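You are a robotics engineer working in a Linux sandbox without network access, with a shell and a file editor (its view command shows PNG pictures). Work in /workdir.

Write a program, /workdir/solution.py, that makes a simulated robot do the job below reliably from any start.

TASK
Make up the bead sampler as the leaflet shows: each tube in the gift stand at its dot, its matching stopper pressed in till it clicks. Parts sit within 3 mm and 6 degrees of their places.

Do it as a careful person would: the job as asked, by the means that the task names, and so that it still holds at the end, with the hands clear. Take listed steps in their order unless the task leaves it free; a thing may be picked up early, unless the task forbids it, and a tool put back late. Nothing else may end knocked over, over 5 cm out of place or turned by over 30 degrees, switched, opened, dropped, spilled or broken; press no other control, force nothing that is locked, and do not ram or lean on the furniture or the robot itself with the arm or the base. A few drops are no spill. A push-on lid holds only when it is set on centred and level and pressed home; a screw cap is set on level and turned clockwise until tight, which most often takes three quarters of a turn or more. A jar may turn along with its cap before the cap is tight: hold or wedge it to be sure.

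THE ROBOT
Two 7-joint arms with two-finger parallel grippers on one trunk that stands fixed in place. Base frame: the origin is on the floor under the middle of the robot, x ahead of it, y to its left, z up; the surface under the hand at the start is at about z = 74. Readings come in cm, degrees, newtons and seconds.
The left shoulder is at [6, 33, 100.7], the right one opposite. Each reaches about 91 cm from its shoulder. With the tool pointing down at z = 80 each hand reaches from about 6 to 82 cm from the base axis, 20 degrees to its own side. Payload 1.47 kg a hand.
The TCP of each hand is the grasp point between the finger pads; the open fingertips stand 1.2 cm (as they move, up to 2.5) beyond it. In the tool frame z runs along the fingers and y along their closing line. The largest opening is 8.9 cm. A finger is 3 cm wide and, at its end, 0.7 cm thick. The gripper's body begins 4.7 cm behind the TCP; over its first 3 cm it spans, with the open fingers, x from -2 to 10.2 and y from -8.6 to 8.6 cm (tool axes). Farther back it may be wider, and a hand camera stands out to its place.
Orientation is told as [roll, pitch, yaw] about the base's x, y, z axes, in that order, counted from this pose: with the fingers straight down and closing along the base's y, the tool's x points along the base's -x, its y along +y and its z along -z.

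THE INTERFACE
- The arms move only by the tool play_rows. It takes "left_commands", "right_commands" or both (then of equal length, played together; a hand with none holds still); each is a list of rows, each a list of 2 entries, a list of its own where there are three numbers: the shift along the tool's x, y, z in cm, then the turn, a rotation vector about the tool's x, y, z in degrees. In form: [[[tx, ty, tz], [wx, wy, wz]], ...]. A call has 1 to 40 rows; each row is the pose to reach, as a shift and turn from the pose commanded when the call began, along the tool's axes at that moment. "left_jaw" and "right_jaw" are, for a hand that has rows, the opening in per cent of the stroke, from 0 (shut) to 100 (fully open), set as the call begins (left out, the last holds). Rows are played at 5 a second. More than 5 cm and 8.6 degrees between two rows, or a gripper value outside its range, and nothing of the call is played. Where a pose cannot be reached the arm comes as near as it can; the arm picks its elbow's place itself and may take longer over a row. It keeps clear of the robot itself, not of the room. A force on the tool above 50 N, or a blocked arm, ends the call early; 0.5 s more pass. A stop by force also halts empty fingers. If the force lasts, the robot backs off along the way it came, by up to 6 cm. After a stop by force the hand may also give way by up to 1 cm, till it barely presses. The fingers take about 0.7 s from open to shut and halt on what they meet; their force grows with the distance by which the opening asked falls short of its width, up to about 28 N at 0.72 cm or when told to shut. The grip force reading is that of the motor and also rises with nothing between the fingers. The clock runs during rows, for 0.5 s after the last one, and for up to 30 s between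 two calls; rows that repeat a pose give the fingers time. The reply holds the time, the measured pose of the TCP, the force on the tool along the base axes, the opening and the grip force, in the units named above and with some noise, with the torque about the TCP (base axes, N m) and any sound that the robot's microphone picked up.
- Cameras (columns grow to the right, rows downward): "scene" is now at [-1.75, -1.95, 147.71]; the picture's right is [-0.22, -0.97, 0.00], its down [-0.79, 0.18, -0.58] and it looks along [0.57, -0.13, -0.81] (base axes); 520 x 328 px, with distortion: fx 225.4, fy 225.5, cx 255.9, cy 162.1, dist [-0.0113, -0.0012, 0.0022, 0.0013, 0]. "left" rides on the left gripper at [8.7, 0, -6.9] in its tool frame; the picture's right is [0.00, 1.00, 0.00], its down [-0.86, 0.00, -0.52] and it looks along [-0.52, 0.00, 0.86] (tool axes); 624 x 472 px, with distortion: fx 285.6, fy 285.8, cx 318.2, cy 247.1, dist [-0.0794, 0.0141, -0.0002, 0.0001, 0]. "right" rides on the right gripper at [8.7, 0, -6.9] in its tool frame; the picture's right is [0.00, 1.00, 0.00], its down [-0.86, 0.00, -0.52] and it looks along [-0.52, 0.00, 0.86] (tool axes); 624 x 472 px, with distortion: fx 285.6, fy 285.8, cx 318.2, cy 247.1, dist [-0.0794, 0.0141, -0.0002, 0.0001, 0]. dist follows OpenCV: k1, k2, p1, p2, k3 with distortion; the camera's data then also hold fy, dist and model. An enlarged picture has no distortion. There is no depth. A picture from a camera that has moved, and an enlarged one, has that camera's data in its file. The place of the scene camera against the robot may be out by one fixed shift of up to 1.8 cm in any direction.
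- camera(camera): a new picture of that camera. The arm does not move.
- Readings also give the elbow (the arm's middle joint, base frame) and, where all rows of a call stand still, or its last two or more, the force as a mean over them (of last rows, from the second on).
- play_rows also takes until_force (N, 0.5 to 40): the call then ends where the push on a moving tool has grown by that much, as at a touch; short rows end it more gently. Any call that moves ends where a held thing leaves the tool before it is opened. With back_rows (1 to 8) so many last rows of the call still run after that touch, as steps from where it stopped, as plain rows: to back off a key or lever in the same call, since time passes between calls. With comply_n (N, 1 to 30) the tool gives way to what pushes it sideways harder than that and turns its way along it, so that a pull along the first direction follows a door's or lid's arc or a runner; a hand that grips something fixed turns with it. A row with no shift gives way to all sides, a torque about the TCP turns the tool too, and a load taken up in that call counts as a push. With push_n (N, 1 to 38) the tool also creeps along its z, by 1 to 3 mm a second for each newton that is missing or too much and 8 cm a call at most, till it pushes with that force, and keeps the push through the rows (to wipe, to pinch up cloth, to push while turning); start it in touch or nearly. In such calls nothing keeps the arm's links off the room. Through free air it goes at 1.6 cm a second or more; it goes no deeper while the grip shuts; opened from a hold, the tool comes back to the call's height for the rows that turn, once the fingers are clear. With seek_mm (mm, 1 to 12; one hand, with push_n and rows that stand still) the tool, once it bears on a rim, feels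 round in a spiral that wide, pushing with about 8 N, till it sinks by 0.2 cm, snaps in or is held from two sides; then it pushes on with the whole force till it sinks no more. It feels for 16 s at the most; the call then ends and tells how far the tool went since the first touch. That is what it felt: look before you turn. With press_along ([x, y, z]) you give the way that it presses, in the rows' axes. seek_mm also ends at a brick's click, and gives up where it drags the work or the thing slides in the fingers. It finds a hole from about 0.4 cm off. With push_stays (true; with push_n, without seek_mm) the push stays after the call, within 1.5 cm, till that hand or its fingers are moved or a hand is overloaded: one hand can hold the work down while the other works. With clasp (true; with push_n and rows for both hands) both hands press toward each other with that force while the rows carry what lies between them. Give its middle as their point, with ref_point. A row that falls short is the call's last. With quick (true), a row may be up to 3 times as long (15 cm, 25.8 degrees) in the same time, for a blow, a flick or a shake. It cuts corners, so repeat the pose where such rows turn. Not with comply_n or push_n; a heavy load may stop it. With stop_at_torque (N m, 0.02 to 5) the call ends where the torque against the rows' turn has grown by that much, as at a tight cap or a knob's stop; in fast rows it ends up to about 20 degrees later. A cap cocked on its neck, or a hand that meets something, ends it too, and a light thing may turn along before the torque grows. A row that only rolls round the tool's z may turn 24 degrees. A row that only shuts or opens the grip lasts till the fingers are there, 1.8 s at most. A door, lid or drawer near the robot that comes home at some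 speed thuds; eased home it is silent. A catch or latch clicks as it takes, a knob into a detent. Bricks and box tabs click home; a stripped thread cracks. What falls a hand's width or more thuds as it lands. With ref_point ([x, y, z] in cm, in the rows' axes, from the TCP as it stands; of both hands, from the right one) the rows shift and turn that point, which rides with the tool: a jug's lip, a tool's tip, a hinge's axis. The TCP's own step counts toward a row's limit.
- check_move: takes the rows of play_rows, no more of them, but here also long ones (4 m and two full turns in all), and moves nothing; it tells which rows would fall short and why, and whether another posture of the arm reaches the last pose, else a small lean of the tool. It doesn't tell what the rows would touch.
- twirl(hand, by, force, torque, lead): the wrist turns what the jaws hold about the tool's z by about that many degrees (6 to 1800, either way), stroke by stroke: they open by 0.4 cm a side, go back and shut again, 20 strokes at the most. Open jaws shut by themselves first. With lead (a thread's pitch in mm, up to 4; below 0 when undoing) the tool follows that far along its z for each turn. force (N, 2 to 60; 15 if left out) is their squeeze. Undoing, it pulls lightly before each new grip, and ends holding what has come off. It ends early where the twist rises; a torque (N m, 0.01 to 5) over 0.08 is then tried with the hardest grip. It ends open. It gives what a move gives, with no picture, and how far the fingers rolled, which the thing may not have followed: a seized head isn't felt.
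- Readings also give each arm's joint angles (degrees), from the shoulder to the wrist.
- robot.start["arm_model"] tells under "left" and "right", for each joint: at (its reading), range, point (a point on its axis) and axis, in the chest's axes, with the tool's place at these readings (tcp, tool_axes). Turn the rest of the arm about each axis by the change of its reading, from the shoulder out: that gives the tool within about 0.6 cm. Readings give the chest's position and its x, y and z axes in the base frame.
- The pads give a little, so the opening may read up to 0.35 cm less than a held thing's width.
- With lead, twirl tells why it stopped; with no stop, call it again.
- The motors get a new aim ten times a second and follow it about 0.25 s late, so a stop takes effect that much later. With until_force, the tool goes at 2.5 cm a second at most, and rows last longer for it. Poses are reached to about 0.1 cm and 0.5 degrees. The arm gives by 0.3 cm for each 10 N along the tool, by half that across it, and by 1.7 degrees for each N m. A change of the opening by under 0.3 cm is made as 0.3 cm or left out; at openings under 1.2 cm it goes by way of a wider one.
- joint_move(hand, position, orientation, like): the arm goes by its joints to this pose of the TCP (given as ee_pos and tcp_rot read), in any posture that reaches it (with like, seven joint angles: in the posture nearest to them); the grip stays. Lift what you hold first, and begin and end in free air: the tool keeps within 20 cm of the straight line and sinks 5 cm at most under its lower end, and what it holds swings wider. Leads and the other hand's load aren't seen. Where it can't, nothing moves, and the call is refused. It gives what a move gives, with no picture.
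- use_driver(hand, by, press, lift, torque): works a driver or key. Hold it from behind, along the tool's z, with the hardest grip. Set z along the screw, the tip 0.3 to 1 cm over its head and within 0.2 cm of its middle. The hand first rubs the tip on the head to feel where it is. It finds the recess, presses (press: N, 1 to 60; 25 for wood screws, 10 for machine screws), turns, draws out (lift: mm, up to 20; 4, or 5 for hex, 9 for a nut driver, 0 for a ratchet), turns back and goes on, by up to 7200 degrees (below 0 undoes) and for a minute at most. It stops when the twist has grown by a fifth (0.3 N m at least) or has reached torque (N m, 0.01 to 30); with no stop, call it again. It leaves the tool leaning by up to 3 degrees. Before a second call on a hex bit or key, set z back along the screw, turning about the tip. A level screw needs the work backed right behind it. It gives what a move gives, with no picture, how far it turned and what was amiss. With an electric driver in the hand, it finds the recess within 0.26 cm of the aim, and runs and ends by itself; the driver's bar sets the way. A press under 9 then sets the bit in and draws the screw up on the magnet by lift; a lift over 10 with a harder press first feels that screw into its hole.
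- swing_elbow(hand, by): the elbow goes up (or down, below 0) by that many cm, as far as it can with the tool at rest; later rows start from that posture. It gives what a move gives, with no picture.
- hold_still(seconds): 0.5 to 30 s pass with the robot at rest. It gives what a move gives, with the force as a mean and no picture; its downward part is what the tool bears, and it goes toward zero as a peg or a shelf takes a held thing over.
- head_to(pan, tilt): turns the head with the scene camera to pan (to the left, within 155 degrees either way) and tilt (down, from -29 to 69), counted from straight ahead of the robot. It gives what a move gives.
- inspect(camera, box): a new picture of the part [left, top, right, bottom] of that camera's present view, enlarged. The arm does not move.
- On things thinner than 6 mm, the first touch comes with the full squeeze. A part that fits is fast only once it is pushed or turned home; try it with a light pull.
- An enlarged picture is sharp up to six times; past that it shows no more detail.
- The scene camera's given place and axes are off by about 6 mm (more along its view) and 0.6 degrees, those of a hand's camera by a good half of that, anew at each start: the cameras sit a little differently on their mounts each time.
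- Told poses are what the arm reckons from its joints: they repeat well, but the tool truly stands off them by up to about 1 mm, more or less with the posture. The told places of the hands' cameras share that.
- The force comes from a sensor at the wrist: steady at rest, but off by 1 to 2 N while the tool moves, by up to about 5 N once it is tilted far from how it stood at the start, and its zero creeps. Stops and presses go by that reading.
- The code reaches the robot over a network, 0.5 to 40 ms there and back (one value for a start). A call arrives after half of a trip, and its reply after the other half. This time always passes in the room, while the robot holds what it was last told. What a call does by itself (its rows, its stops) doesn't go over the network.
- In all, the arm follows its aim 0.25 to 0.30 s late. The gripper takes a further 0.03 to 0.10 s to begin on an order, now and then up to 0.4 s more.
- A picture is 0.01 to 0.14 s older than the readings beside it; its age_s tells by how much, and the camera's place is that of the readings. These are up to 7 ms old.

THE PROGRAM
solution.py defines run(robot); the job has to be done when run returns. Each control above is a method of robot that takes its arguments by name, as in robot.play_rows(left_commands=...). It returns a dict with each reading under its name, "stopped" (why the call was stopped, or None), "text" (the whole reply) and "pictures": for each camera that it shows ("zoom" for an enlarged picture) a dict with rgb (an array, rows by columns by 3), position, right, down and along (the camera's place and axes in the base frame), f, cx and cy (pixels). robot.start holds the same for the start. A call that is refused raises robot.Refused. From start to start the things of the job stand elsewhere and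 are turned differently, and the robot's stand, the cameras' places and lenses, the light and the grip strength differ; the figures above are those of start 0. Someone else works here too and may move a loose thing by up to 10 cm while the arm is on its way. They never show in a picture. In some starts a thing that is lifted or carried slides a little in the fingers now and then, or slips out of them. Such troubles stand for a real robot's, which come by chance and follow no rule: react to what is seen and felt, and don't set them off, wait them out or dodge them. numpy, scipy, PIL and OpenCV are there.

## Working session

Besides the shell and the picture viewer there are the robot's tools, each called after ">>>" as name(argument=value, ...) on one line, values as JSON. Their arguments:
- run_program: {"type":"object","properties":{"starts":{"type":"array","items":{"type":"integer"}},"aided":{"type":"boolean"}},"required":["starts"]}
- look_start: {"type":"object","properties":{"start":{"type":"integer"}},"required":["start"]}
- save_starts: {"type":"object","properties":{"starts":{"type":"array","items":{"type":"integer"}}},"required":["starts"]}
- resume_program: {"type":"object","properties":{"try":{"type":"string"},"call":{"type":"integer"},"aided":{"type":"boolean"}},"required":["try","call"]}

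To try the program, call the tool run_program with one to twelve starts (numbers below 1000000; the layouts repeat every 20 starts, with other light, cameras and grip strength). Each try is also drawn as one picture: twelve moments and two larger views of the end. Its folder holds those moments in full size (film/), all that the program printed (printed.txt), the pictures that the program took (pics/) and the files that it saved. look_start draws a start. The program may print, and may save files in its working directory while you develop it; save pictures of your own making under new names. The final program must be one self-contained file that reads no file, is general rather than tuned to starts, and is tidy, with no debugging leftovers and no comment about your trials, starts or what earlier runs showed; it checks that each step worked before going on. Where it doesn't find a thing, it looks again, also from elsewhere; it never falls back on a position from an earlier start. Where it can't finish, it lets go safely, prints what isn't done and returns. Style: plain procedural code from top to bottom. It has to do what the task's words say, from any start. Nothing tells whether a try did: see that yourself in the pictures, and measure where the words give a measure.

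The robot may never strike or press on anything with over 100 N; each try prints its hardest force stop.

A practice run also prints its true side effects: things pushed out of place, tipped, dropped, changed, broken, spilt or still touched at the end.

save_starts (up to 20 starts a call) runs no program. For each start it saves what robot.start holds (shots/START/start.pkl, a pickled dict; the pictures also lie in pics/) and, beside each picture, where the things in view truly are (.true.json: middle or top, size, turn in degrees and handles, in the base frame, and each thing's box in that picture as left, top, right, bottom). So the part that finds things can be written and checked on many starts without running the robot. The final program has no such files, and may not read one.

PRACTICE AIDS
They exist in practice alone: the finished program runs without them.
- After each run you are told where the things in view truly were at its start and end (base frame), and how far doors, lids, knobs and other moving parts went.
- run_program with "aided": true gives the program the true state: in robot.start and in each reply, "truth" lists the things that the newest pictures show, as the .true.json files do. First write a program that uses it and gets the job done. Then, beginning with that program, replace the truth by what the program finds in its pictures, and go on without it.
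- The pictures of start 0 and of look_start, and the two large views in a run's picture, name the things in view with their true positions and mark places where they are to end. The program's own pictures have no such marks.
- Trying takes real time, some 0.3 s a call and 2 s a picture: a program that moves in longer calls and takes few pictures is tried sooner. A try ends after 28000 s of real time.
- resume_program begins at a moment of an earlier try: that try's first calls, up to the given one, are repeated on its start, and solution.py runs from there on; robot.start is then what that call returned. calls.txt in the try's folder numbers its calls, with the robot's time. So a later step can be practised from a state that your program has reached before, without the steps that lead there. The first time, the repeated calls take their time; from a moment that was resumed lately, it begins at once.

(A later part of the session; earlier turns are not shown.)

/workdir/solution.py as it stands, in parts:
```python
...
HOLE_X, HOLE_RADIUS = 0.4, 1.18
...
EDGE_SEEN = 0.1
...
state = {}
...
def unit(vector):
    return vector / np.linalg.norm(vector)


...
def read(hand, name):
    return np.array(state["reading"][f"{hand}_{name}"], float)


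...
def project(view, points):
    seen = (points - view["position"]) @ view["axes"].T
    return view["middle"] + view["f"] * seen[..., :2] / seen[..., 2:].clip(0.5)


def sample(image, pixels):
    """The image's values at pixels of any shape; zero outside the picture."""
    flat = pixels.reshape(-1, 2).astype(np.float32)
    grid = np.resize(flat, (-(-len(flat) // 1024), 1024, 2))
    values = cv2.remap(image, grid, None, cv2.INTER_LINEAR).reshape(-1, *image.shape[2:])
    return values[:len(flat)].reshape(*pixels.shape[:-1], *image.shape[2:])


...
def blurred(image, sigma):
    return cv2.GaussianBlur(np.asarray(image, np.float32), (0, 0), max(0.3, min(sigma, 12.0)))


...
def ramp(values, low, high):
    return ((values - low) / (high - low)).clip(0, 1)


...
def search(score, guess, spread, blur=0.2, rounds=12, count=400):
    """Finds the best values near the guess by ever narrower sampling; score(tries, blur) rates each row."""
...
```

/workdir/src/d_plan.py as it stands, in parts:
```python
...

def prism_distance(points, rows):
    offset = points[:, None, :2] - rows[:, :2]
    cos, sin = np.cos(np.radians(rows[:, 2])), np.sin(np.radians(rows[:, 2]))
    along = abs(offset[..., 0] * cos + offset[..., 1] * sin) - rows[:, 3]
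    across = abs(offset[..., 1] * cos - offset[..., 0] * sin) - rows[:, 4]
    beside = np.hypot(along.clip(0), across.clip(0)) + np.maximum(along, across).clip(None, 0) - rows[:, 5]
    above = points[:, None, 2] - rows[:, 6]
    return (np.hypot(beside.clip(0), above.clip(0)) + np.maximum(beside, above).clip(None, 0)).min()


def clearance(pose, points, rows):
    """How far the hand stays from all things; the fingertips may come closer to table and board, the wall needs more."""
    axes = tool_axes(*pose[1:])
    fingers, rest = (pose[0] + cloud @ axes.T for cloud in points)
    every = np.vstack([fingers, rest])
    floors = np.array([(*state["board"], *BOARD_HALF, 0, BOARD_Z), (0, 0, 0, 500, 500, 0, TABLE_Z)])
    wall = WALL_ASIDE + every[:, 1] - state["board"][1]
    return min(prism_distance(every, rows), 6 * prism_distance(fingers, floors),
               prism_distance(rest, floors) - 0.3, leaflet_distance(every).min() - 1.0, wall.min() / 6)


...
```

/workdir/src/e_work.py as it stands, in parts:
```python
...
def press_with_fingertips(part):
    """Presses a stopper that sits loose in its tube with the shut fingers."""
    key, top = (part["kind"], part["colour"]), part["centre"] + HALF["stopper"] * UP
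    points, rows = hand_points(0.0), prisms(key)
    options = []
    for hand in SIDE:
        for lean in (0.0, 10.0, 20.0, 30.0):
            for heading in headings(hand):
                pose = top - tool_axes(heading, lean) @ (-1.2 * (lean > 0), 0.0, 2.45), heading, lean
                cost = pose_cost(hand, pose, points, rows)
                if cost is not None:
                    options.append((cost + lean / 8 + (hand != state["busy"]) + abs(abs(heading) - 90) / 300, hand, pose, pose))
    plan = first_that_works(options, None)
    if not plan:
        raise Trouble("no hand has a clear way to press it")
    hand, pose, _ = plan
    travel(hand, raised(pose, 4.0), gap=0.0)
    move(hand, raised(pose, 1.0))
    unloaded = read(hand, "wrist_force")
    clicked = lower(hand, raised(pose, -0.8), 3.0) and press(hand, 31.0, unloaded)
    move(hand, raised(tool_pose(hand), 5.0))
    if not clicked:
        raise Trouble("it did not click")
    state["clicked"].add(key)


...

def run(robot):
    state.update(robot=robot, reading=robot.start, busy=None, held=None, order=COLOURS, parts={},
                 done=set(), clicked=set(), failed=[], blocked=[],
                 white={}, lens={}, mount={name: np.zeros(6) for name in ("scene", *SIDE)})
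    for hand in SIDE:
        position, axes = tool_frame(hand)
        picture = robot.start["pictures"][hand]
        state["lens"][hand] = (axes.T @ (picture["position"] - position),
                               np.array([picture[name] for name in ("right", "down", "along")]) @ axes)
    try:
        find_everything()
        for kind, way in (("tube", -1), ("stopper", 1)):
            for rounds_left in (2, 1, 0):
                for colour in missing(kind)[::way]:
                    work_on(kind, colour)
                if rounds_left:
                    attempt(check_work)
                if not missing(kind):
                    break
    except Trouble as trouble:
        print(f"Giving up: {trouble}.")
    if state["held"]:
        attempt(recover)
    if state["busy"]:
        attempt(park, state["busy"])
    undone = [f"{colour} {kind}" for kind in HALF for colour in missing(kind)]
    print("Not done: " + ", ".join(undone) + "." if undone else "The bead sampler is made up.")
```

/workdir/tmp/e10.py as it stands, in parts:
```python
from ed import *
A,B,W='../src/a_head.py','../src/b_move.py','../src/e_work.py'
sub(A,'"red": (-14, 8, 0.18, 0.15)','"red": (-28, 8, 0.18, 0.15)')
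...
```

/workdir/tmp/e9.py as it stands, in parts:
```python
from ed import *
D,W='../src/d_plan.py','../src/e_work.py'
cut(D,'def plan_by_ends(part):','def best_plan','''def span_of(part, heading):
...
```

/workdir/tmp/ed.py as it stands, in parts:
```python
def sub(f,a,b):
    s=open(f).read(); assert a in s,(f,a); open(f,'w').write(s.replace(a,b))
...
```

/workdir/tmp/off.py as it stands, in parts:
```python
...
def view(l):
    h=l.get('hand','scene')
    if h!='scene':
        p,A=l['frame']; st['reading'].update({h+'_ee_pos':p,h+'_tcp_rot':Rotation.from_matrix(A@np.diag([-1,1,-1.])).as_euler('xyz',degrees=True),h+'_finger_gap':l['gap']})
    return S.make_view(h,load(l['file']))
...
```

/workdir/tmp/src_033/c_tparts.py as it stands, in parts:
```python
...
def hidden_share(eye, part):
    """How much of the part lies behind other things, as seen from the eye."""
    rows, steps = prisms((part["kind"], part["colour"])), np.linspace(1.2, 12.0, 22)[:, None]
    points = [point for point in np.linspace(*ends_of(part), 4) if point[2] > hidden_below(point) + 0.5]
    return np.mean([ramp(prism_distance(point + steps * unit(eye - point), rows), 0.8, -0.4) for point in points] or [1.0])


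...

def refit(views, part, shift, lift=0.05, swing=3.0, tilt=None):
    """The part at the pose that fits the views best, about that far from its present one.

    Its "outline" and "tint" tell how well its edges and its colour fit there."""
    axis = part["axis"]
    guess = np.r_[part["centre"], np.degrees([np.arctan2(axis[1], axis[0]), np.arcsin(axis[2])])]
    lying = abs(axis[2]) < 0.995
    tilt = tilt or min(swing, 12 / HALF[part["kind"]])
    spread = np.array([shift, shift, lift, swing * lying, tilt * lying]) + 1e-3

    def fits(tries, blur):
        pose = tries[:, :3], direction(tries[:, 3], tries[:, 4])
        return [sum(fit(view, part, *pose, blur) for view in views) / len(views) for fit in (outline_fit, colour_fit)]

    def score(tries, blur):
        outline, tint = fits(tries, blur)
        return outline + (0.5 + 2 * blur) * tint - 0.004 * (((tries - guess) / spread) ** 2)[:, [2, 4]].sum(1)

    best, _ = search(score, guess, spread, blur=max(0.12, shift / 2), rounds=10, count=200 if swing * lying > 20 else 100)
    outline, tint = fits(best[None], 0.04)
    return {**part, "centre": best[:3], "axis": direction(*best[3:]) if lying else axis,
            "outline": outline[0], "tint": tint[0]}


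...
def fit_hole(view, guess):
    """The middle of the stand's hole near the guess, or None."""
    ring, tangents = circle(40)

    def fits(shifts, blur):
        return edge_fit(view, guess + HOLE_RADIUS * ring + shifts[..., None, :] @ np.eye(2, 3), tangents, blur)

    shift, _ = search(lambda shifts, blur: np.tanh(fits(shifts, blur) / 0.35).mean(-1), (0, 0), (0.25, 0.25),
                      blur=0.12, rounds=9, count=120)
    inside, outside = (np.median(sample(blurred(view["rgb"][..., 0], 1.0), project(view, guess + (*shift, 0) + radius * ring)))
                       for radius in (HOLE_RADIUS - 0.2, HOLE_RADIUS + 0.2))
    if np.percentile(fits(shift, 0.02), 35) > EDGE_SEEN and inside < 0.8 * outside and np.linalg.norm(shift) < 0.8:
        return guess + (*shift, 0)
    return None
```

```bash
cd /workdir; sh build.sh final; cat > tmp/lint.py <<'E'
import ast,re,collections
s=open('/workdir/solution.py').read(); t=ast.parse(s)
loads=collections.Counter(n.id for n in ast.walk(t) if isinstance(n,ast.Name) and isinstance(n.ctx,ast.Load))
for n in t.body:
    names=[]
    if isinstance(n,(ast.FunctionDef,ast.ClassDef)): names=[n.name]
    elif isinstance(n,ast.Assign): names=[x.id for tt in n.targets for x in ast.walk(tt) if isinstance(x,ast.Name)]
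    elif isinstance(n,(ast.Import,ast.ImportFrom)): names=[a.asname or a.name for a in n.names]
    for k in names:
        if loads[k]==0: print('unused',k)
top={n.name for n in t.body if isinstance(n,ast.FunctionDef)}
for f in ast.walk(t):
    if isinstance(f,ast.FunctionDef):
        st={x.id for x in ast.walk(f) if isinstance(x,ast.Name) and isinstance(x.ctx,ast.Store)}|{a.arg for a in f.args.args}
        ld={x.id for x in ast.walk(f) if isinstance(x,ast.Name) and isinstance(x.ctx,ast.Load)}
        for k in st-ld-{'_'}: print('unused local',f.name,k)
        for k in st&top: print('shadow',f.name,k)
        if f.name in top and not ast.get_docstring(f) and len(f.body)>3: print('nodoc',f.name)
import builtins
defined={x.id for x in ast.walk(t) if isinstance(x,ast.Name) and isinstance(x.ctx,ast.Store)}|{a.arg for x in ast.walk(t) if isinstance(x,ast.arguments) for a in x.args+[y for y in (x.vararg,x.kwarg) if y]}|{x.name for x in ast.walk(t) if isinstance(x,(ast.FunctionDef,ast.ClassDef,ast.ExceptHandler))}|{a.asname or a.name for x in ast.walk(t) if isinstance(x,(ast.Import,ast.ImportFrom)) for a in x.names}|set(dir(builtins))
print('undefined',set(loads)-defined)
for i,l in enumerate(s.split('\n'),1):
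    if len(l)>120: print('long',i,len(l),l.strip()[:80])
print(len(s.split('\n')),'lines')
E
python3 tmp/lint.py; sed -n 308,320p src/c_see.py; sed -n 1,42p src/c_tparts.py
```

```text
unused run
shadow refit lift
nodoc prism_distance
nodoc run
undefined set()
long 704 123 return np.mean([ramp(prism_distance(point + steps * unit(eye - point), rows), 0.
long 738 122 best, _ = search(score, guess, spread, blur=max(0.12, shift / 2), rounds=10, cou
long 940 127 inside, outside = (np.median(sample(blurred(view["rgb"][..., 0], 1.0), project(v
long 1001 121 """How far the hand stays from all things; the fingertips may come closer to tab
long 1667 128 options.append((cost + lean / 8 + (hand != state["busy"]) + abs(abs(heading) - 9
1820 lines
            position, axes = mount_corrected(*view["told"], values[:6])
            point = placed(values[6:9], centre) + values[9] * UP
            seen = project({**view, "position": position, "axes": axes}, point)
            errors.append((seen - pixel) / pixels_per_cm(view, point) / 0.02)
        return np.concatenate(errors)

    result = least_squares(misfit, np.r_[np.zeros(6), state["stand"], 0.0], loss="soft_l1")
    if len(sightings) < 12 or np.median(abs(result.fun[7:])) > 2.0:
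        raise Trouble(f"the {hand} camera could not be checked against the stand")
    state["mount"][hand], state["stand"] = result.x[:6], result.x[6:9]


# ---------------------------------------------------------------- the parts in the pictures

def crosses(eye, points, body, shrink, reach):
    """Whether the sight lines to the points, taken reach times as far, meet a body round the z axis."""
    way = points - eye
    ends = [(z - eye[..., 2]) / (way[..., 2] + 1e-9) for z in (body[0] + shrink, body[1] - shrink)]
    enter, leave = np.minimum(*ends), np.maximum(*ends).clip(None, reach)
    nearest = (-eye[..., 0] * way[..., 0] / (way[..., 0] ** 2 + way[..., 1] ** 2 + 1e-9)).clip(enter, leave)
    return (enter < leave) & (np.hypot(eye[..., 0] + nearest * way[..., 0], nearest * way[..., 1]) < body[2] - shrink)


def own_frames(view, centres, axes):
    """Per pose, axes with z along the part and x towards the camera, and the camera's place in them."""
    to_eye = view["position"] - centres
    sideways = np.cross(axes, to_eye + 1e-6)
    sideways /= np.linalg.norm(sideways, axis=-1, keepdims=True)
    frames = np.stack([np.cross(sideways, axes), sideways, axes], 1)
    return frames, np.einsum("nij,nj->ni", frames, to_eye)[:, None]


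def wall_lines(eye, wall, count):
    """Points on the two lines that bound a cylinder as it is seen from the eye."""
    low, high, radius = wall
    cos = (radius / eye[..., 0]).clip(0, 1)
    side, z = np.repeat([1, -1], count), np.tile(np.linspace(low, high, 2 * count + 1)[1::2], 2)
    return np.stack(np.broadcast_arrays(radius * cos, side * radius * np.sqrt(1 - cos ** 2), z), -1)


def hidden_below(point):
    """The height up to which a part at that point is hidden in the stand or in a holder."""
    if distance_across(point, placed(state["stand"], stand_marks()[0][len(ROW):])) < 1.5:
        return STAND_Z
    return HOLDER_Z if distance_across(point, holders()) < 1.5 else 0.0


def outline_fit(view, part, centres, axes, blur, doubt=4):
    """Per pose, how well the picture's edges follow the part's rims and walls.

    With more doubt, a pose gains more from each further stretch of outline that it explains."""
    frames, eye = own_frames(view, centres, axes)
```

```bash
cd /workdir/tmp; cat ed.py; cat > e13.py <<'E'
from ed import *
sub('../src/c_tparts.py','''    return np.mean([ramp(prism_distance(point + steps * unit(eye - point), rows), 0.8, -0.4) for point in points] or [1.0])
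''','''    shares = [ramp(prism_distance(point + steps * unit(eye - point), rows), 0.8, -0.4) for point in points]
    return np.mean(shares or [1.0])
''')
sub('../src/c_tparts.py','''    best, _ = search(score, guess, spread, blur=max(0.12, shift / 2), rounds=10, count=200 if swing * lying > 20 else 100)
''','''    count = 200 if swing * lying > 20 else 100
    best, _ = search(score, guess, spread, blur=max(0.12, shift / 2), rounds=10, count=count)
''')
sub('../src/c_tparts.py','def refit(views, part, shift, lift=0.05,','def refit(views, part, shift, rise=0.05,')
sub('../src/c_tparts.py','np.array([shift, shift, lift, swing','np.array([shift, shift, rise, swing')
sub('../src/c_tparts.py','''    inside, outside = (np.median(sample(blurred(view["rgb"][..., 0], 1.0), project(view, guess + (*shift, 0) + radius * ring)))
                       for radius in (HOLE_RADIUS - 0.2, HOLE_RADIUS + 0.2))
    if np.percentile(fits(shift, 0.02), 35) > EDGE_SEEN and inside < 0.8 * outside and np.linalg.norm(shift) < 0.8:
        return guess + (*shift, 0)
''','''    middle, red = guess + (*shift, 0), blurred(view["rgb"][..., 0], 1.0)
    inside, outside = (np.median(sample(red, project(view, middle + radius * ring)))
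                       for radius in (HOLE_RADIUS - 0.2, HOLE_RADIUS + 0.2))
    if np.percentile(fits(shift, 0.02), 35) > EDGE_SEEN and inside < 0.8 * outside and np.linalg.norm(shift) < 0.8:
        return middle
''')
sub('../src/d_plan.py','"""How far the hand stays from all things; the fingertips may come closer to table and board, the wall needs more."""',
 '"""How far the hand stays from all things; the fingertips may come closer to the table, the wall needs more."""')
sub('../src/d_plan.py','''def prism_distance(points, rows):
''','''def prism_distance(points, rows):
    """The least distance from the points to these things; below zero for a point inside one."""
''')
sub('../src/e_work.py','''                    options.append((cost + lean / 8 + (hand != state["busy"]) + abs(abs(heading) - 90) / 300, hand, pose, pose))
''','''                    cost += lean / 8 + (hand != state["busy"]) + abs(abs(heading) - 90) / 300
                    options.append((cost, hand, pose, pose))
''')
sub('../src/e_work.py','''def run(robot):
''','''def run(robot):
    """Finds all things, seats the tubes, presses the stoppers in, and takes the hands clear."""
''')
E
python3 e13.py; cd ..; grep -n "lift=" src/*.py; sh build.sh final; python3 tmp/lint.py; cp -r src tmp/src_042; grep -n -i -E "trial|start [0-9]|debug|todo|truth" solution.py
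```

```text
def sub(f,a,b):
    s=open(f).read(); assert a in s,(f,a); open(f,'w').write(s.replace(a,b))
def cut(f,a,b,new):
    s=open(f).read(); i=s.index(a); j=s.index(b,i) if b else len(s); open(f,'w').write(s[:i]+new+s[j:])
unused run
undefined set()
1826 lines
```

>>> run_program(starts=[1000,1001,1002,1003,1004,1005])

```text
start 1000: the program ran to its end; ended at 423 s after 290 calls; force stops 0; side effects: none; picture: runs/042_start1000/film.png
truly, at the start (base frame, cm): red bead tube middle [53.0, 12.7, 78.9], turned 47.0 degrees; orange bead tube middle [49.6, 21.9, 78.9], turned 4.0 degrees; yellow bead tube middle [42.6, 8.9, 78.9], turned -55.0 degrees; green bead tube middle [56.5, 6.0, 79.2], turned -90.0 degrees; blue bead tube middle [58.2, 20.8, 78.9], turned -30.0 degrees; red stopper middle [42.6, -36.7, 76.2], turned -99.0 degrees; orange stopper middle [60.0, -23.1, 76.2], turned 119.0 degrees; yellow stopper middle [50.5, -32.3, 76.2], turned 127.0 degrees; green stopper middle [58.6, -37.5, 76.2], turned -156.0 degrees; blue stopper middle [44.2, -25.3, 76.2], turned -36.0 degrees; walnut gift stand middle [52.5, -12.0, 77.0], turned -90.0 degrees; cream project board middle [50.0, -12.0, 75.8], turned -90.0 degrees; leaflet middle [77.6, -20.4, 87.3], turned -90.0 degrees
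truly, at the end (base frame, cm): red bead tube middle [52.8, -3.7, 79.7], turned 46.0 degrees; orange bead tube middle [52.7, -7.9, 79.7], turned 4.0 degrees; yellow bead tube middle [52.8, -12.1, 79.7], turned -55.0 degrees; green bead tube middle [52.8, -16.3, 79.7], turned -88.0 degrees; blue bead tube middle [52.8, -20.4, 79.7], turned 1.0 degrees; red stopper middle [52.8, -3.7, 83.7], turned -100.0 degrees; orange stopper middle [52.7, -7.9, 83.7], turned -167.0 degrees; yellow stopper middle [52.8, -12.1, 83.7], turned 126.0 degrees; green stopper middle [52.8, -16.3, 83.7], turned -156.0 degrees; blue stopper middle [52.8, -20.4, 83.7], turned -35.0 degrees
The bead sampler is made up.

start 1001: the program ran to its end; ended at 432 s after 298 calls; force stops 0; side effects: none; picture: runs/042_start1001/film.png
truly, at the start (base frame, cm): red bead tube middle [61.5, 21.5, 79.2], turned -90.0 degrees; orange bead tube middle [47.1, 26.8, 78.9], turned 61.0 degrees; yellow bead tube middle [50.9, 13.3, 78.9], turned 42.0 degrees; green bead tube middle [61.5, 16.0, 79.2], turned -90.0 degrees; blue bead tube middle [61.5, 27.0, 79.2], turned -90.0 degrees; red stopper middle [51.0, -27.3, 76.2], turned -46.0 degrees; orange stopper middle [63.7, -20.8, 76.2], turned 59.0 degrees; yellow stopper middle [57.0, -25.0, 76.2], turned -90.0 degrees; green stopper middle [61.4, -27.3, 76.2], turned -54.0 degrees; blue stopper middle [43.1, -15.4, 76.2], turned 112.0 degrees; walnut gift stand middle [57.5, -2.0, 77.0], turned -90.0 degrees; cream project board middle [55.0, -2.0, 75.8], turned -90.0 degrees
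truly, at the end (base frame, cm): red bead tube middle [57.9, 6.4, 79.7], turned -91.0 degrees; orange bead tube middle [57.9, 2.2, 79.7], turned 61.0 degrees; yellow bead tube middle [57.9, -2.0, 79.7], turned 41.0 degrees; green bead tube middle [57.9, -6.2, 79.7], turned -91.0 degrees; blue bead tube middle [58.0, -10.4, 79.7], turned -90.0 degrees; red stopper middle [57.9, 6.4, 83.7], turned -46.0 degrees; orange stopper middle [57.9, 2.2, 83.7], turned 60.0 degrees; yellow stopper middle [57.9, -2.0, 83.7], turned -119.0 degrees; green stopper middle [57.9, -6.2, 83.7], turned -54.0 degrees; blue stopper middle [58.0, -10.4, 83.7], turned 113.0 degrees
The bead sampler is made up.

start 1002: the program ran to its end; ended at 429 s after 290 calls; force stops 0; side effects: none; picture: runs/042_start1002/film.png
truly, at the start (base frame, cm): red bead tube middle [61.5, 21.5, 79.2], turned -90.0 degrees; orange bead tube middle [51.8, 31.8, 78.9], turned 110.0 degrees; yellow bead tube middle [47.4, 22.1, 78.9], turned 116.0 degrees; green bead tube middle [58.2, 16.3, 78.9], turned 28.0 degrees; blue bead tube middle [65.1, 30.4, 78.9], turned -132.0 degrees; red stopper middle [48.8, -27.0, 76.2], turned -157.0 degrees; orange stopper middle [64.7, -10.1, 76.2], turned -128.0 degrees; yellow stopper middle [56.0, -23.5, 76.2], turned 86.0 degrees; green stopper middle [65.0, -28.3, 76.2], turned -52.0 degrees; blue stopper middle [46.7, -19.9, 76.2], turned -69.0 degrees; cream project board middle [55.0, -2.0, 75.8], turned -90.0 degrees; walnut gift stand middle [57.5, -2.0, 77.0], turned -90.0 degrees
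truly, at the end (base frame, cm): red bead tube middle [57.9, 6.4, 79.7], turned -90.0 degrees; orange bead tube middle [57.9, 2.2, 79.7], turned 108.0 degrees; yellow bead tube middle [57.9, -2.0, 79.7], turned 116.0 degrees; green bead tube middle [57.9, -6.2, 79.7], turned 29.0 degrees; blue bead tube middle [57.8, -10.4, 79.7], turned -132.0 degrees; red stopper middle [57.9, 6.4, 83.7], turned -154.0 degrees; orange stopper middle [57.9, 2.2, 83.7], turned -53.0 degrees; yellow stopper middle [57.9, -2.0, 83.7], turned 85.0 degrees; green stopper middle [57.9, -6.2, 83.7], turned -52.0 degrees; blue stopper middle [57.8, -10.4, 83.7], turned -69.0 degrees
The bead sampler is made up.

start 1003: the program ran to its end; ended at 444 s after 292 calls; force stops 0; side effects: none; picture: runs/042_start1003/film.png
truly, at the start (base frame, cm): red bead tube middle [51.5, 21.5, 79.2], turned -90.0 degrees; orange bead tube middle [33.8, 26.8, 78.9], turned 175.0 degrees; yellow bead tube middle [32.5, 21.0, 78.9], turned 11.0 degrees; green bead tube middle [51.5, 16.0, 79.2], turned -90.0 degrees; blue bead tube middle [53.8, 30.3, 78.9], turned -100.0 degrees; red stopper middle [34.4, -27.7, 76.2], turned 0.0 degrees; orange stopper middle [51.0, -20.0, 76.2], turned -90.0 degrees; yellow stopper middle [47.0, -25.0, 76.2], turned -90.0 degrees; green stopper middle [49.1, -33.5, 76.2], turned -80.0 degrees; blue stopper middle [37.4, -12.5, 76.2], turned 79.0 degrees; walnut gift stand middle [47.5, -2.0, 77.0], turned -90.0 degrees; cream project board middle [45.0, -2.0, 75.8], turned -90.0 degrees; leaflet middle [71.8, -13.5, 87.3], turned -89.0 degrees
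truly, at the end (base frame, cm): red bead tube middle [48.0, 6.4, 79.7], turned -90.0 degrees; orange bead tube middle [47.9, 2.2, 79.7], turned 175.0 degrees; yellow bead tube middle [47.9, -2.1, 79.7], turned 11.0 degrees; green bead tube middle [48.0, -6.2, 79.7], turned -90.0 degrees; blue bead tube middle [47.9, -10.5, 79.7], turned -101.0 degrees; red stopper middle [48.0, 6.4, 83.7], turned 1.0 degrees; orange stopper middle [47.9, 2.2, 83.7], turned -90.0 degrees; yellow stopper middle [47.9, -2.1, 83.7], turned -90.0 degrees; green stopper middle [48.0, -6.2, 83.7], turned -79.0 degrees; blue stopper middle [47.9, -10.5, 83.7], turned 80.0 degrees
The bead sampler is made up.

start 1004: the program ran to its end; ended at 473 s after 309 calls; force stops 0; side effects: none; picture: runs/042_start1004/film.png
truly, at the start (base frame, cm): red bead tube middle [61.5, 16.5, 79.2], turned -90.0 degrees; orange bead tube middle [47.4, 17.5, 78.9], turned 162.0 degrees; yellow bead tube middle [45.0, 12.7, 78.9], turned 53.0 degrees; green bead tube middle [58.9, 8.1, 78.9], turned -17.0 degrees; blue bead tube middle [64.3, 26.5, 78.9], turned 93.0 degrees; red stopper middle [46.9, -35.2, 76.2], turned -76.0 degrees; orange stopper middle [60.7, -26.3, 76.2], turned 85.0 degrees; yellow stopper middle [57.0, -30.0, 76.2], turned -90.0 degrees; green stopper middle [59.3, -39.2, 76.2], turned -32.0 degrees; blue stopper middle [47.9, -22.9, 76.2], turned -70.0 degrees; walnut gift stand middle [57.5, -7.0, 77.0], turned -90.0 degrees; cream project board middle [55.0, -7.0, 75.8], turned -90.0 degrees
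truly, at the end (base frame, cm): red bead tube middle [58.0, 1.4, 79.7], turned -91.0 degrees; orange bead tube middle [58.0, -2.8, 79.7], turned 161.0 degrees; yellow bead tube middle [58.0, -7.0, 79.7], turned 53.0 degrees; green bead tube middle [58.0, -11.2, 79.7], turned -17.0 degrees; blue bead tube middle [58.0, -15.3, 79.7], turned 124.0 degrees; red stopper middle [58.0, 1.4, 83.7], turned -76.0 degrees; orange stopper middle [58.0, -2.8, 83.7], turned 35.0 degrees; yellow stopper middle [58.0, -7.0, 83.7], turned -90.0 degrees; green stopper middle [58.0, -11.2, 83.7], turned -32.0 degrees; blue stopper middle [58.0, -15.3, 83.7], turned -70.0 degrees
The orange stopper: it is not between the fingers.
The bead sampler is made up.

start 1005: the program ran to its end; ended at 437 s after 298 calls; force stops 0; side effects: none; picture: runs/042_start1005/film.png
truly, at the start (base frame, cm): red bead tube middle [51.5, 16.5, 79.2], turned -90.0 degrees; orange bead tube middle [35.2, 21.6, 78.9], turned 57.0 degrees; yellow bead tube middle [37.9, 8.6, 78.9], turned -81.0 degrees; green bead tube middle [51.5, 11.0, 79.2], turned -90.0 degrees; blue bead tube middle [51.5, 22.0, 79.2], turned -90.0 degrees; red stopper middle [34.6, -36.1, 76.2], turned 162.0 degrees; orange stopper middle [48.3, -24.2, 76.2], turned 35.0 degrees; yellow stopper middle [46.0, -29.8, 76.2], turned 149.0 degrees; green stopper middle [54.2, -31.8, 76.2], turned 44.0 degrees; blue stopper middle [44.1, -25.4, 76.2], turned -90.0 degrees; walnut gift stand middle [47.5, -7.0, 77.0], turned -90.0 degrees; cream project board middle [45.0, -7.0, 75.8], turned -90.0 degrees; leaflet middle [74.5, -14.5, 87.3], turned -82.0 degrees
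truly, at the end (base frame, cm): red bead tube middle [47.9, 1.3, 79.7], turned -84.0 degrees; orange bead tube middle [47.9, -2.9, 79.7], turned 54.0 degrees; yellow bead tube middle [47.9, -7.1, 79.7], turned -81.0 degrees; green bead tube middle [48.0, -11.3, 79.7], turned -90.0 degrees; blue bead tube middle [48.0, -15.5, 79.7], turned -90.0 degrees; red stopper middle [47.9, 1.3, 83.7], turned 162.0 degrees; orange stopper middle [47.9, -2.9, 83.7], turned 81.0 degrees; yellow stopper middle [47.9, -7.1, 83.7], turned 150.0 degrees; green stopper middle [48.0, -11.3, 83.7], turned 44.0 degrees; blue stopper middle [48.0, -15.5, 83.7], turned -90.0 degrees
The bead sampler is made up.
```

>>> run_program(starts=[1006,1007,1008,1009,1010,1011])

```text
start 1006: the program ran to its end; ended at 666 s after 396 calls; force stops 0; side effects: none; picture: runs/043_start1006/film.png
truly, at the start (base frame, cm): red bead tube middle [71.5, 16.5, 79.2], turned -90.0 degrees; orange bead tube middle [52.2, 15.9, 78.9], turned 124.0 degrees; yellow bead tube middle [56.4, 9.3, 78.9], turned 71.0 degrees; green bead tube middle [67.8, 9.6, 78.9], turned 28.0 degrees; blue bead tube middle [71.5, 22.0, 79.2], turned -90.0 degrees; red stopper middle [54.3, -33.9, 76.2], turned 142.0 degrees; orange stopper middle [67.8, -21.8, 76.2], turned -109.0 degrees; yellow stopper middle [67.0, -30.0, 76.2], turned -90.0 degrees; green stopper middle [69.5, -42.7, 75.0], turned -12.0 degrees; blue stopper middle [59.4, -17.8, 76.2], turned -102.0 degrees; walnut gift stand middle [67.5, -7.0, 77.0], turned -90.0 degrees; cream project board middle [65.0, -7.0, 75.8], turned -90.0 degrees
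truly, at the end (base frame, cm): red bead tube middle [67.9, 1.3, 79.7], turned -122.0 degrees; orange bead tube middle [67.9, -2.8, 79.7], turned 138.0 degrees; yellow bead tube middle [67.9, -7.0, 79.7], turned 72.0 degrees; green bead tube middle [67.9, -11.2, 79.7], turned 73.0 degrees; blue bead tube middle [67.9, -15.4, 79.7], turned -90.0 degrees; red stopper middle [67.9, 1.3, 83.7], turned 126.0 degrees; orange stopper middle [67.9, -2.8, 83.7], turned -132.0 degrees; yellow stopper middle [67.9, -7.0, 83.7], turned -90.0 degrees; green stopper middle [67.9, -11.2, 83.7], turned -12.0 degrees; blue stopper middle [67.9, -15.4, 83.7], turned 116.0 degrees
The orange stopper: it is not between the fingers.
The blue stopper: the right hand stopped: stopped in row 8 (right hand): the held thing left the tool; the commanded pose is now the measured one.
The bead sampler is made up.

start 1007: the program ran to its end; ended at 481 s after 305 calls; force stops 0; side effects: none; picture: runs/043_start1007/film.png
truly, at the start (base frame, cm): red bead tube middle [71.5, 11.5, 79.2], turned -90.0 degrees; orange bead tube middle [58.2, 18.8, 78.9], turned 6.0 degrees; yellow bead tube middle [60.1, 5.1, 78.9], turned -71.0 degrees; green bead tube middle [74.7, 7.7, 78.9], turned 166.0 degrees; blue bead tube middle [69.8, 23.3, 77.7], turned 110.0 degrees; red stopper middle [56.4, -37.3, 76.2], turned 35.0 degrees; orange stopper middle [73.4, -30.0, 76.2], turned -94.0 degrees; yellow stopper middle [66.5, -32.3, 76.2], turned 84.0 degrees; green stopper middle [74.5, -43.9, 76.2], turned 116.0 degrees; blue stopper middle [58.8, -27.0, 76.2], turned -170.0 degrees; walnut gift stand middle [67.5, -12.0, 77.0], turned -90.0 degrees; cream project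 board middle [65.0, -12.0, 75.8], turned -90.0 degrees
truly, at the end (base frame, cm): red bead tube middle [67.9, -3.6, 79.7], turned -136.0 degrees; orange bead tube middle [67.9, -7.8, 79.7], turned 20.0 degrees; yellow bead tube middle [67.9, -11.9, 79.7], turned -86.0 degrees; green bead tube middle [68.0, -16.2, 79.7], turned 151.0 degrees; blue bead tube middle [67.9, -20.5, 79.7], turned 124.0 degrees; red stopper middle [67.9, -3.6, 83.7], turned 20.0 degrees; orange stopper middle [67.9, -7.8, 83.7], turned -94.0 degrees; yellow stopper middle [67.9, -11.9, 83.7], turned 83.0 degrees; green stopper middle [68.0, -16.2, 83.7], turned 102.0 degrees; blue stopper middle [67.9, -20.5, 83.7], turned -170.0 degrees
The red tube needs a closer look.
The bead sampler is made up.

start 1008: the program ran to its end; ended at 432 s after 294 calls; force stops 0; side effects: none; picture: runs/043_start1008/film.png
truly, at the start (base frame, cm): red bead tube middle [61.5, 26.5, 79.2], turned -90.0 degrees; orange bead tube middle [53.0, 29.2, 79.2], turned -90.0 degrees; yellow bead tube middle [45.5, 25.1, 78.9], turned 90.0 degrees; green bead tube middle [61.5, 21.0, 79.2], turned -90.0 degrees; blue bead tube middle [61.5, 32.0, 79.2], turned -90.0 degrees; red stopper middle [49.3, -29.3, 76.2], turned 31.0 degrees; orange stopper middle [55.4, -13.6, 76.2], turned -59.0 degrees; yellow stopper middle [57.0, -20.0, 76.2], turned -90.0 degrees; green stopper middle [59.9, -34.4, 75.0], turned -16.0 degrees; blue stopper middle [48.6, -16.1, 76.2], turned -173.0 degrees; walnut gift stand middle [57.5, 3.0, 77.0], turned -90.0 degrees; cream project board middle [55.0, 3.0, 75.8], turned -90.0 degrees
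truly, at the end (base frame, cm): red bead tube middle [58.0, 11.3, 79.7], turned -91.0 degrees; orange bead tube middle [57.9, 7.2, 79.7], turned -91.0 degrees; yellow bead tube middle [57.9, 2.9, 79.7], turned 89.0 degrees; green bead tube middle [57.9, -1.3, 79.7], turned -90.0 degrees; blue bead tube middle [57.9, -5.5, 79.7], turned -90.0 degrees; red stopper middle [58.0, 11.3, 83.7], turned 30.0 degrees; orange stopper middle [57.9, 7.2, 83.7], turned -74.0 degrees; yellow stopper middle [57.9, 2.9, 83.7], turned -90.0 degrees; green stopper middle [57.9, -1.3, 83.7], turned -16.0 degrees; blue stopper middle [57.8, -5.5, 83.7], turned -173.0 degrees
The bead sampler is made up.

start 1009: the program ran to its end; ended at 489 s after 323 calls; force stops 0; side effects: none; picture: runs/043_start1009/film.png
truly, at the start (base frame, cm): red bead tube middle [51.5, 21.5, 79.2], turned -90.0 degrees; orange bead tube middle [39.4, 29.9, 78.9], turned -127.0 degrees; yellow bead tube middle [37.5, 19.3, 78.9], turned 26.0 degrees; green bead tube middle [51.5, 16.0, 79.2], turned -90.0 degrees; blue bead tube middle [51.6, 37.2, 75.1], turned -179.0 degrees; red stopper middle [45.0, -30.1, 76.2], turned -45.0 degrees; orange stopper middle [48.8, -19.6, 76.2], turned -180.0 degrees; yellow stopper middle [47.0, -25.0, 76.2], turned -90.0 degrees; green stopper middle [51.0, -26.9, 76.2], turned -5.0 degrees; blue stopper middle [42.4, -23.3, 76.2], turned 75.0 degrees; walnut gift stand middle [47.5, -2.0, 77.0], turned -90.0 degrees; cream project board middle [45.0, -2.0, 75.8], turned -90.0 degrees; leaflet middle [76.9, -3.8, 87.3], turned -81.0 degrees
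truly, at the end (base frame, cm): red bead tube middle [47.9, 6.4, 79.7], turned -91.0 degrees; orange bead tube middle [47.8, 2.1, 79.7], turned -127.0 degrees; yellow bead tube middle [47.8, -2.0, 79.7], turned 26.0 degrees; green bead tube middle [47.8, -6.2, 79.7], turned -88.0 degrees; blue bead tube middle [47.6, -10.5, 79.7], turned 120.0 degrees; red stopper middle [47.9, 6.4, 83.7], turned -45.0 degrees; orange stopper middle [47.8, 2.1, 83.7], turned 180.0 degrees; yellow stopper middle [47.8, -2.0, 83.7], turned -135.0 degrees; green stopper middle [47.8, -6.2, 83.7], turned -6.0 degrees; blue stopper middle [47.6, -10.5, 83.7], turned 75.0 degrees
The bead sampler is made up.

start 1010: the program ran to its end; ended at 456 s after 298 calls; force stops 0; side effects: none; picture: runs/043_start1010/film.png
truly, at the start (base frame, cm): red bead tube middle [69.6, 21.6, 78.9], turned 130.0 degrees; orange bead tube middle [57.1, 25.6, 78.9], turned 101.0 degrees; yellow bead tube middle [61.3, 11.8, 78.9], turned -11.0 degrees; green bead tube middle [69.8, 16.4, 78.9], turned 75.0 degrees; blue bead tube middle [65.6, 28.3, 77.7], turned 141.0 degrees; red stopper middle [60.1, -39.1, 76.2], turned -163.0 degrees; orange stopper middle [69.3, -26.1, 76.2], turned 66.0 degrees; yellow stopper middle [62.0, -30.0, 76.2], turned -90.0 degrees; green stopper middle [69.6, -32.6, 76.2], turned -73.0 degrees; blue stopper middle [51.4, -20.6, 76.2], turned 87.0 degrees
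truly, at the end (base frame, cm): red bead tube middle [62.9, 1.4, 79.7], turned 131.0 degrees; orange bead tube middle [62.9, -2.9, 79.7], turned 100.0 degrees; yellow bead tube middle [62.9, -7.1, 79.7], turned 4.0 degrees; green bead tube middle [62.9, -11.3, 79.7], turned 75.0 degrees; blue bead tube middle [62.9, -15.5, 79.7], turned 170.0 degrees; red stopper middle [62.9, 1.4, 83.7], turned -163.0 degrees; orange stopper middle [62.9, -2.9, 83.7], turned 65.0 degrees; yellow stopper middle [62.9, -7.1, 83.7], turned -90.0 degrees; green stopper middle [62.9, -11.3, 83.7], turned -73.0 degrees; blue stopper middle [62.9, -15.5, 83.7], turned 87.0 degrees
The bead sampler is made up.

start 1011: the program ran to its end; ended at 450 s after 304 calls; force stops 0; side effects: none; picture: runs/043_start1011/film.png
truly, at the start (base frame, cm): red bead tube middle [64.8, 25.0, 78.9], turned -162.0 degrees; orange bead tube middle [52.1, 33.1, 78.9], turned 115.0 degrees; yellow bead tube middle [45.5, 25.8, 78.9], turned -173.0 degrees; green bead tube middle [64.6, 18.4, 78.9], turned -58.0 degrees; blue bead tube middle [64.3, 38.7, 77.7], turned -158.0 degrees; red stopper middle [44.6, -22.9, 76.2], turned -119.0 degrees; orange stopper middle [62.4, -16.7, 76.2], turned 155.0 degrees; yellow stopper middle [54.8, -18.4, 76.2], turned 82.0 degrees; green stopper middle [59.7, -25.0, 76.2], turned 135.0 degrees; blue stopper middle [41.1, -12.7, 76.2], turned 169.0 degrees; walnut gift stand middle [57.5, 3.0, 77.0], turned -90.0 degrees; cream project board middle [55.0, 3.0, 75.8], turned -90.0 degrees
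truly, at the end (base frame, cm): red bead tube middle [57.8, 11.2, 79.7], turned -165.0 degrees; orange bead tube middle [57.8, 7.0, 79.7], turned 128.0 degrees; yellow bead tube middle [57.9, 2.8, 79.7], turned -173.0 degrees; green bead tube middle [57.9, -1.4, 79.7], turned -57.0 degrees; blue bead tube middle [57.8, -5.5, 79.7], turned -158.0 degrees; red stopper middle [57.8, 11.2, 83.7], turned -119.0 degrees; orange stopper middle [57.8, 7.0, 83.7], turned 154.0 degrees; yellow stopper middle [57.9, 2.8, 83.7], turned 81.0 degrees; green stopper middle [57.8, -1.4, 83.7], turned 136.0 degrees; blue stopper middle [57.8, -5.5, 83.7], turned 170.0 degrees
The bead sampler is made up.
```

View /workdir/runs/042_start1004/film.png

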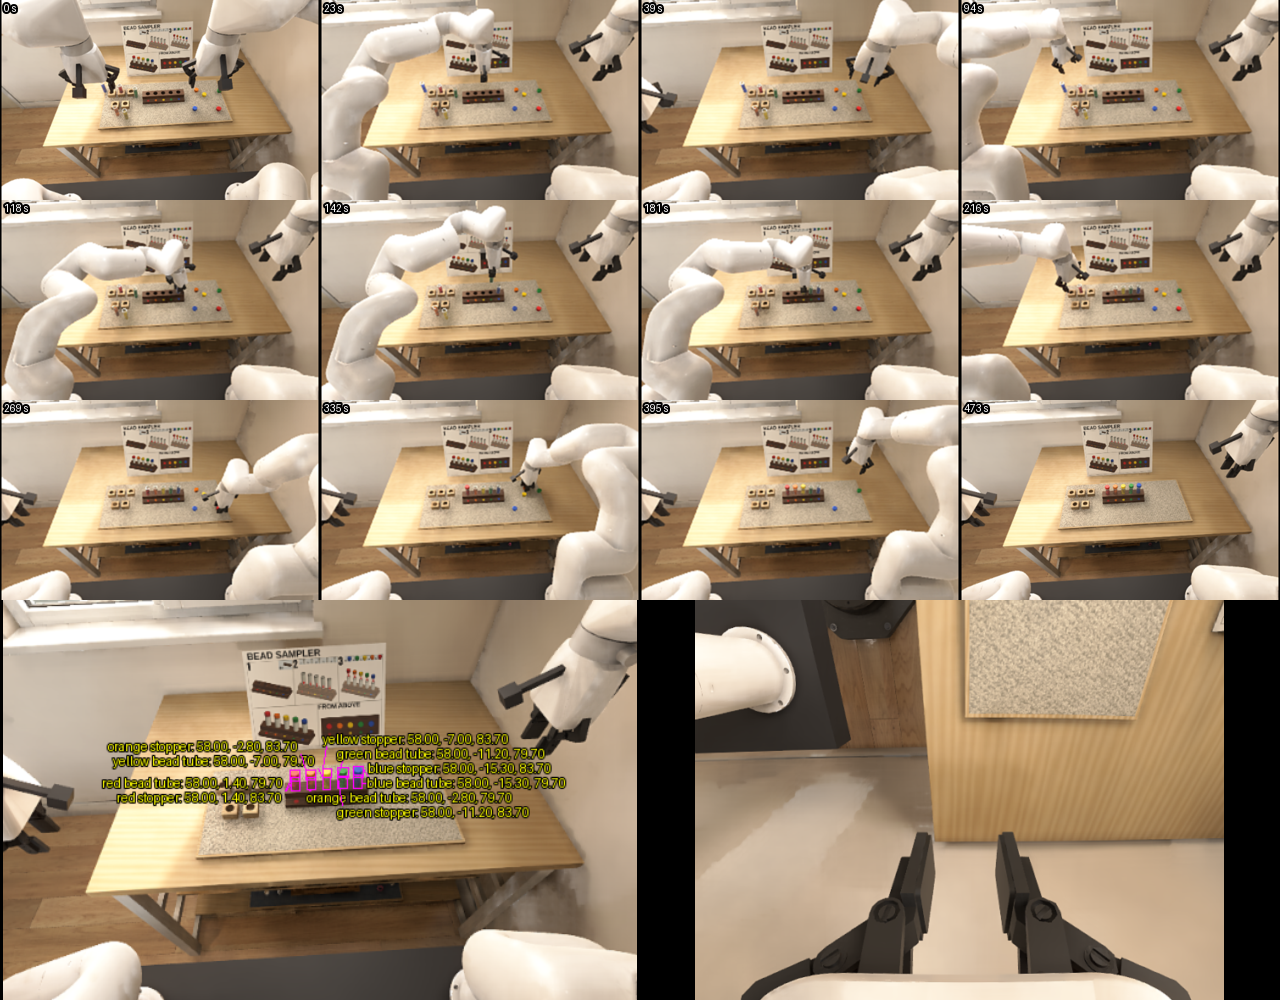

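```bash
cd /workdir; grep -n -v "^ *$" runs/041_start309/printed.txt | cut -c1-230 | sed -n 1,75p
```

```text
1:  #3 4s find_workplace (array([44.57, -2.62,  1.27]), array([67.69, -5.15,  8.83])) [0.1]
2:  #11 15s find_stand (array([47.99, -1.7 ,  0.87]), 'roygb') [1.2]
3:  #19 28s calibrate (array([-0.13, -0.36, -0.44,  0.43, -0.19, -0.02]), array([47.66, -1.95,  0.55])) [0.6]
4:  #30 45s find_stand (array([47.52, -1.83, -0.03]), 'roygb') [1.3]
5:  #37 56s calibrate (array([-0.14,  0.13,  0.13,  0.11, -0.15, -0.1 ]), array([47.52, -2.  , -0.6 ])) [0.7]
6:  #37 56s search_views red stopper [ 44.89 -30.18  75.98] ax[0. 0. 1.] o0.86 t0.89 m1.08 [1.1]
7:  #37 56s search_views orange stopper [ 48.95 -19.64  76.07] ax[0. 0. 1.] o0.89 t0.92 m1.15 [1.0]
8:  #37 56s search_views yellow stopper [ 46.97 -25.05  76.09] ax[0. 0. 1.] o0.91 t0.92 m1.17 [0.9]
9:  #37 56s search_views green stopper [ 51.01 -27.    76.  ] ax[0. 0. 1.] o0.82 t0.77 m0.94 [0.9]
10:  #37 56s search_views blue stopper [ 42.34 -23.28  76.08] ax[0. 0. 1.] o0.90 t0.91 m1.15 [0.8]
11:  #37 56s search_views red tube [51.68 21.71 79.26] ax[0. 0. 1.] o0.82 t0.49 m1.32 [0.6]
12:  #37 56s search_views orange tube [39.32 30.12 78.92] ax[0. 0. 1.] o0.79 t0.39 m1.12 [0.7]
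13:  #37 56s search_views yellow tube [37.61 19.44 78.86] ax[0. 0. 1.] o0.83 t0.28 m1.01 [0.7]
14:  #37 56s search_views green tube [51.54 16.05 79.38] ax[0. 0. 1.] o0.79 t0.42 m1.16 [0.7]
15:  #37 56s search_views blue tube [51.54 37.49 75.01] ax[-0.03  1.   -0.  ] o0.48 t0.80 m0.75 [1.8]
16:  #44 77s look_into blue tube [51.55 37.26 75.06] ax[-0.04  1.    0.02] o0.56 t0.84 m1.00 TRUE ([51.6, 37.2, 75.1], 90) [4.7]
17:  #45 77s plan_to_seat (left, ([51.45 39.95 77.18], 272.31, -25.00), ([ 46.38 -11.86  82.5 ], 225.00, 63.70)) [0.6]
18:  #48 94s lower False [-0.01 -0.01 -0.01] F[ 0.   0.1 -0.2] [0.0]
19:  #49 94s refit pick_up blue tube [51.63 37.22 75.08] ax[-0.03  1.   -0.  ] o0.77 t0.87 m1.62 [0.1]
20:  #51 98s lower False [-0.01 -0.03 -0.02] F[-0.1 -0.1 -0.1] [0.0]
21:  #52 98s fit_hold [-1.55  3.03 65.51] -> [-1.46  3.03 64.04] y0.11 o0.77 [0.3]
22:  #55 108s lower False [ 0.05  0.09 -0.  ] F[-0.1  0.2 -0.7] [0.0]
23:  #56 108s fit_hold [-1.55  3.03 65.51] -> [-1.62  3.2  63.47] y0.08 o0.85 [0.3]
24:  #56 108s see_opening [ 0.19 -0.06  0.  ] [0.1]
25:  #59 112s lower True [-0.04 -0.03  2.96] F[ 0.2  0.6 -0.3] [0.0]
26:  #62 117s lower False [ 0.07 -0.01 -0.04] F[ 0.   0.  -0.6] [0.0]
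27:  #63 117s fit_hold [-1.62  3.2  63.47] -> [-1.63  3.21 63.22] y0.09 o0.86 [0.3]
28:  #63 117s see_opening [ 0.06 -0.11  0.  ] [0.1]
29:  #66 122s lower True [ 0.02 -0.06  3.11] F[0.2 0.1 0.1] [0.0]
30:  #69 126s lower False [0.05 0.06 0.  ] F[ 0.   0.1 -0.5] [0.0]
31:  #70 126s fit_hold [-1.63  3.21 63.22] -> [-1.54  3.11 62.83] y0.07 o0.86 [0.3]
32:  #70 126s see_opening [ 0.05 -0.13  0.  ] [0.1]
33:  #73 131s lower True [ 0.02 -0.06  3.17] F[ 0.   0.3 -0.8] [0.0]
34:  #76 135s lower False [-0.05  0.05 -0.09] F[ 0.   0.1 -0.6] [0.0]
35:  #77 135s fit_hold [-1.54  3.11 62.83] -> [-1.48  3.05 62.89] y0.07 o0.87 [0.3]
36:  #77 135s see_opening [-0.13 -0.15  0.  ] [0.1]
37:  #80 140s lower True [ 0.   -0.04  3.31] F[0.3 0.4 0.2] [0.0]
38:  #83 144s lower False [-0.01  0.05 -0.02] F[ 0.   0.2 -0.7] [0.0]
39:  #84 144s fit_hold [-1.48  3.05 62.89] -> [-1.5   3.09 63.24] y0.07 o0.87 [0.3]
40:  #84 144s see_opening [-0.11 -0.15  0.  ] [0.1]
41:  #87 149s lower True [0.05 0.02 3.05] F[ 0.2  0.4 -0.3] [0.0]
42:  #90 154s lower False [ 0.08  0.02 -0.05] F[ 0.2  0.2 -0.8] [0.0]
43:  #91 154s fit_hold [-1.5   3.09 63.24] -> [-1.64  3.23 63.26] y0.07 o0.86 [0.3]
44:  #91 154s see_opening [-0.07 -0.22  0.  ] [0.1]
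45:  #94 158s lower True [ 0.06 -0.03  3.1 ] F[0.1 0.  0.2] [0.0]
46:  #97 163s lower False [ 0.01 -0.01 -0.05] F[ 0.1  0.1 -0.6] [0.0]
47:  #98 163s fit_hold [-1.64  3.23 63.26] -> [-1.59  3.18 63.29] y0.07 o0.86 [0.3]
48:  #98 163s see_opening [-0.09 -0.21  0.  ] [0.1]
49:  #101 170s lower True [-0.01 -0.    0.41] F[0.1 0.3 0.4] [0.0]
50:  #104 173s refit seat_part blue tube [ 47.64 -10.74  79.76] ax[0. 0. 1.] o0.94 t0.66 m1.84 [0.1]
51:  #109 182s look_into green tube [51.46 16.13 79.35] ax[0. 0. 1.] o0.80 t0.58 m1.40 TRUE ([51.5, 16.0, 79.2], 0) [0.5]
52:  #110 182s plan_to_seat (left, ([51.46 16.13 82.95], 90.00, 0.00), ([47.88 -6.21 83.35], 90.00, 0.00)) [2.2]
53:  #112 189s lower False [ 0.03 -0.01 -0.04] F[ 0.1  0.  -0.1] [0.0]
54:  #113 189s refit pick_up green tube [51.47 15.99 79.37] ax[0. 0. 1.] o0.82 t0.48 m1.31 [0.1]
55:  #115 193s lower False [ 0.06 -0.01 -0.08] F[ 0.  -0.2  0.1] [0.0]
56:  #116 193s fit_hold [ 0.01  3.52 -0.3 ] -> [ 0.03  3.57 -0.15] y0.11 o0.84 [0.3]
57:  #119 199s lower False [0.05 0.06 0.01] F[ 0.2  0.  -0.4] [0.0]
58:  #120 199s fit_hold [ 0.01  3.52 -0.3 ] -> [-0.03  3.7  -0.6 ] y0.09 o0.84 [0.3]
59:  #120 199s see_opening [-0.13 -0.1   0.  ] [0.1]
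60:  #123 206s lower True [-0.01 -0.04  0.44] F[ 0.2 -0.1  0.1] [0.0]
61:  #126 209s refit seat_part green tube [47.65 -6.14 79.83] ax[0. 0. 1.] o0.80 t0.68 m1.51 [0.1]
62:  #130 214s look_into yellow tube [37.46 19.41 79.08] ax[0. 0. 1.] o0.78 t0.50 m1.24 TRUE ([37.5, 19.3, 78.9], 0) [0.5]
63:  #131 214s plan_to_seat (left, ([37.46 19.41 82.68], 90.00, 0.00), ([47.92 -2.01 83.35], 90.00, 0.00)) [1.8]
64:  #133 220s lower False [-0.03  0.02 -0.03] F[ 0.1  0.  -0.1] [0.0]
65:  #134 220s refit pick_up yellow tube [37.47 19.27 79.09] ax[0. 0. 1.] o0.80 t0.48 m1.26 [0.1]
66:  #136 224s lower False [-0.03  0.05 -0.03] F[0.2 0.2 0. ] [0.0]
67:  #137 224s fit_hold [0.05 3.57 0.1 ] -> [ 0.08  3.63 -0.12] y-0.00 o0.84 [0.3]
68:  #140 231s lower False [-0.04 -0.01  0.  ] F[ 0.   0.2 -0.4] [0.0]
69:  #141 231s fit_hold [0.05 3.57 0.1 ] -> [0.02 3.72 0.14] y0.05 o0.84 [0.3]
70:  #141 231s see_opening [-0.08 -0.12  0.  ] [0.1]
71:  #144 237s lower True [-0.01 -0.04  0.47] F[-0.1  0.1  0.4] [0.0]
72:  #147 240s refit seat_part yellow tube [47.84 -2.06 79.77] ax[0. 0. 1.] o0.89 t0.59 m1.60 [0.2]
73:  #151 245s look_into orange tube [39.37 30.   78.98] ax[0. 0. 1.] o0.78 t0.45 m1.18 TRUE ([39.4, 29.9, 78.9], 0) [0.5]
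74:  #152 245s plan_to_seat (left, ([39.37 30.   82.58], 90.00, 0.00), ([47.96  2.19 83.35], 90.00, 0.00)) [1.5]
75:  #154 251s lower False [ 0.03 -0.04 -0.04] F[ 0.2  0.2 -0.2] [0.0]
```

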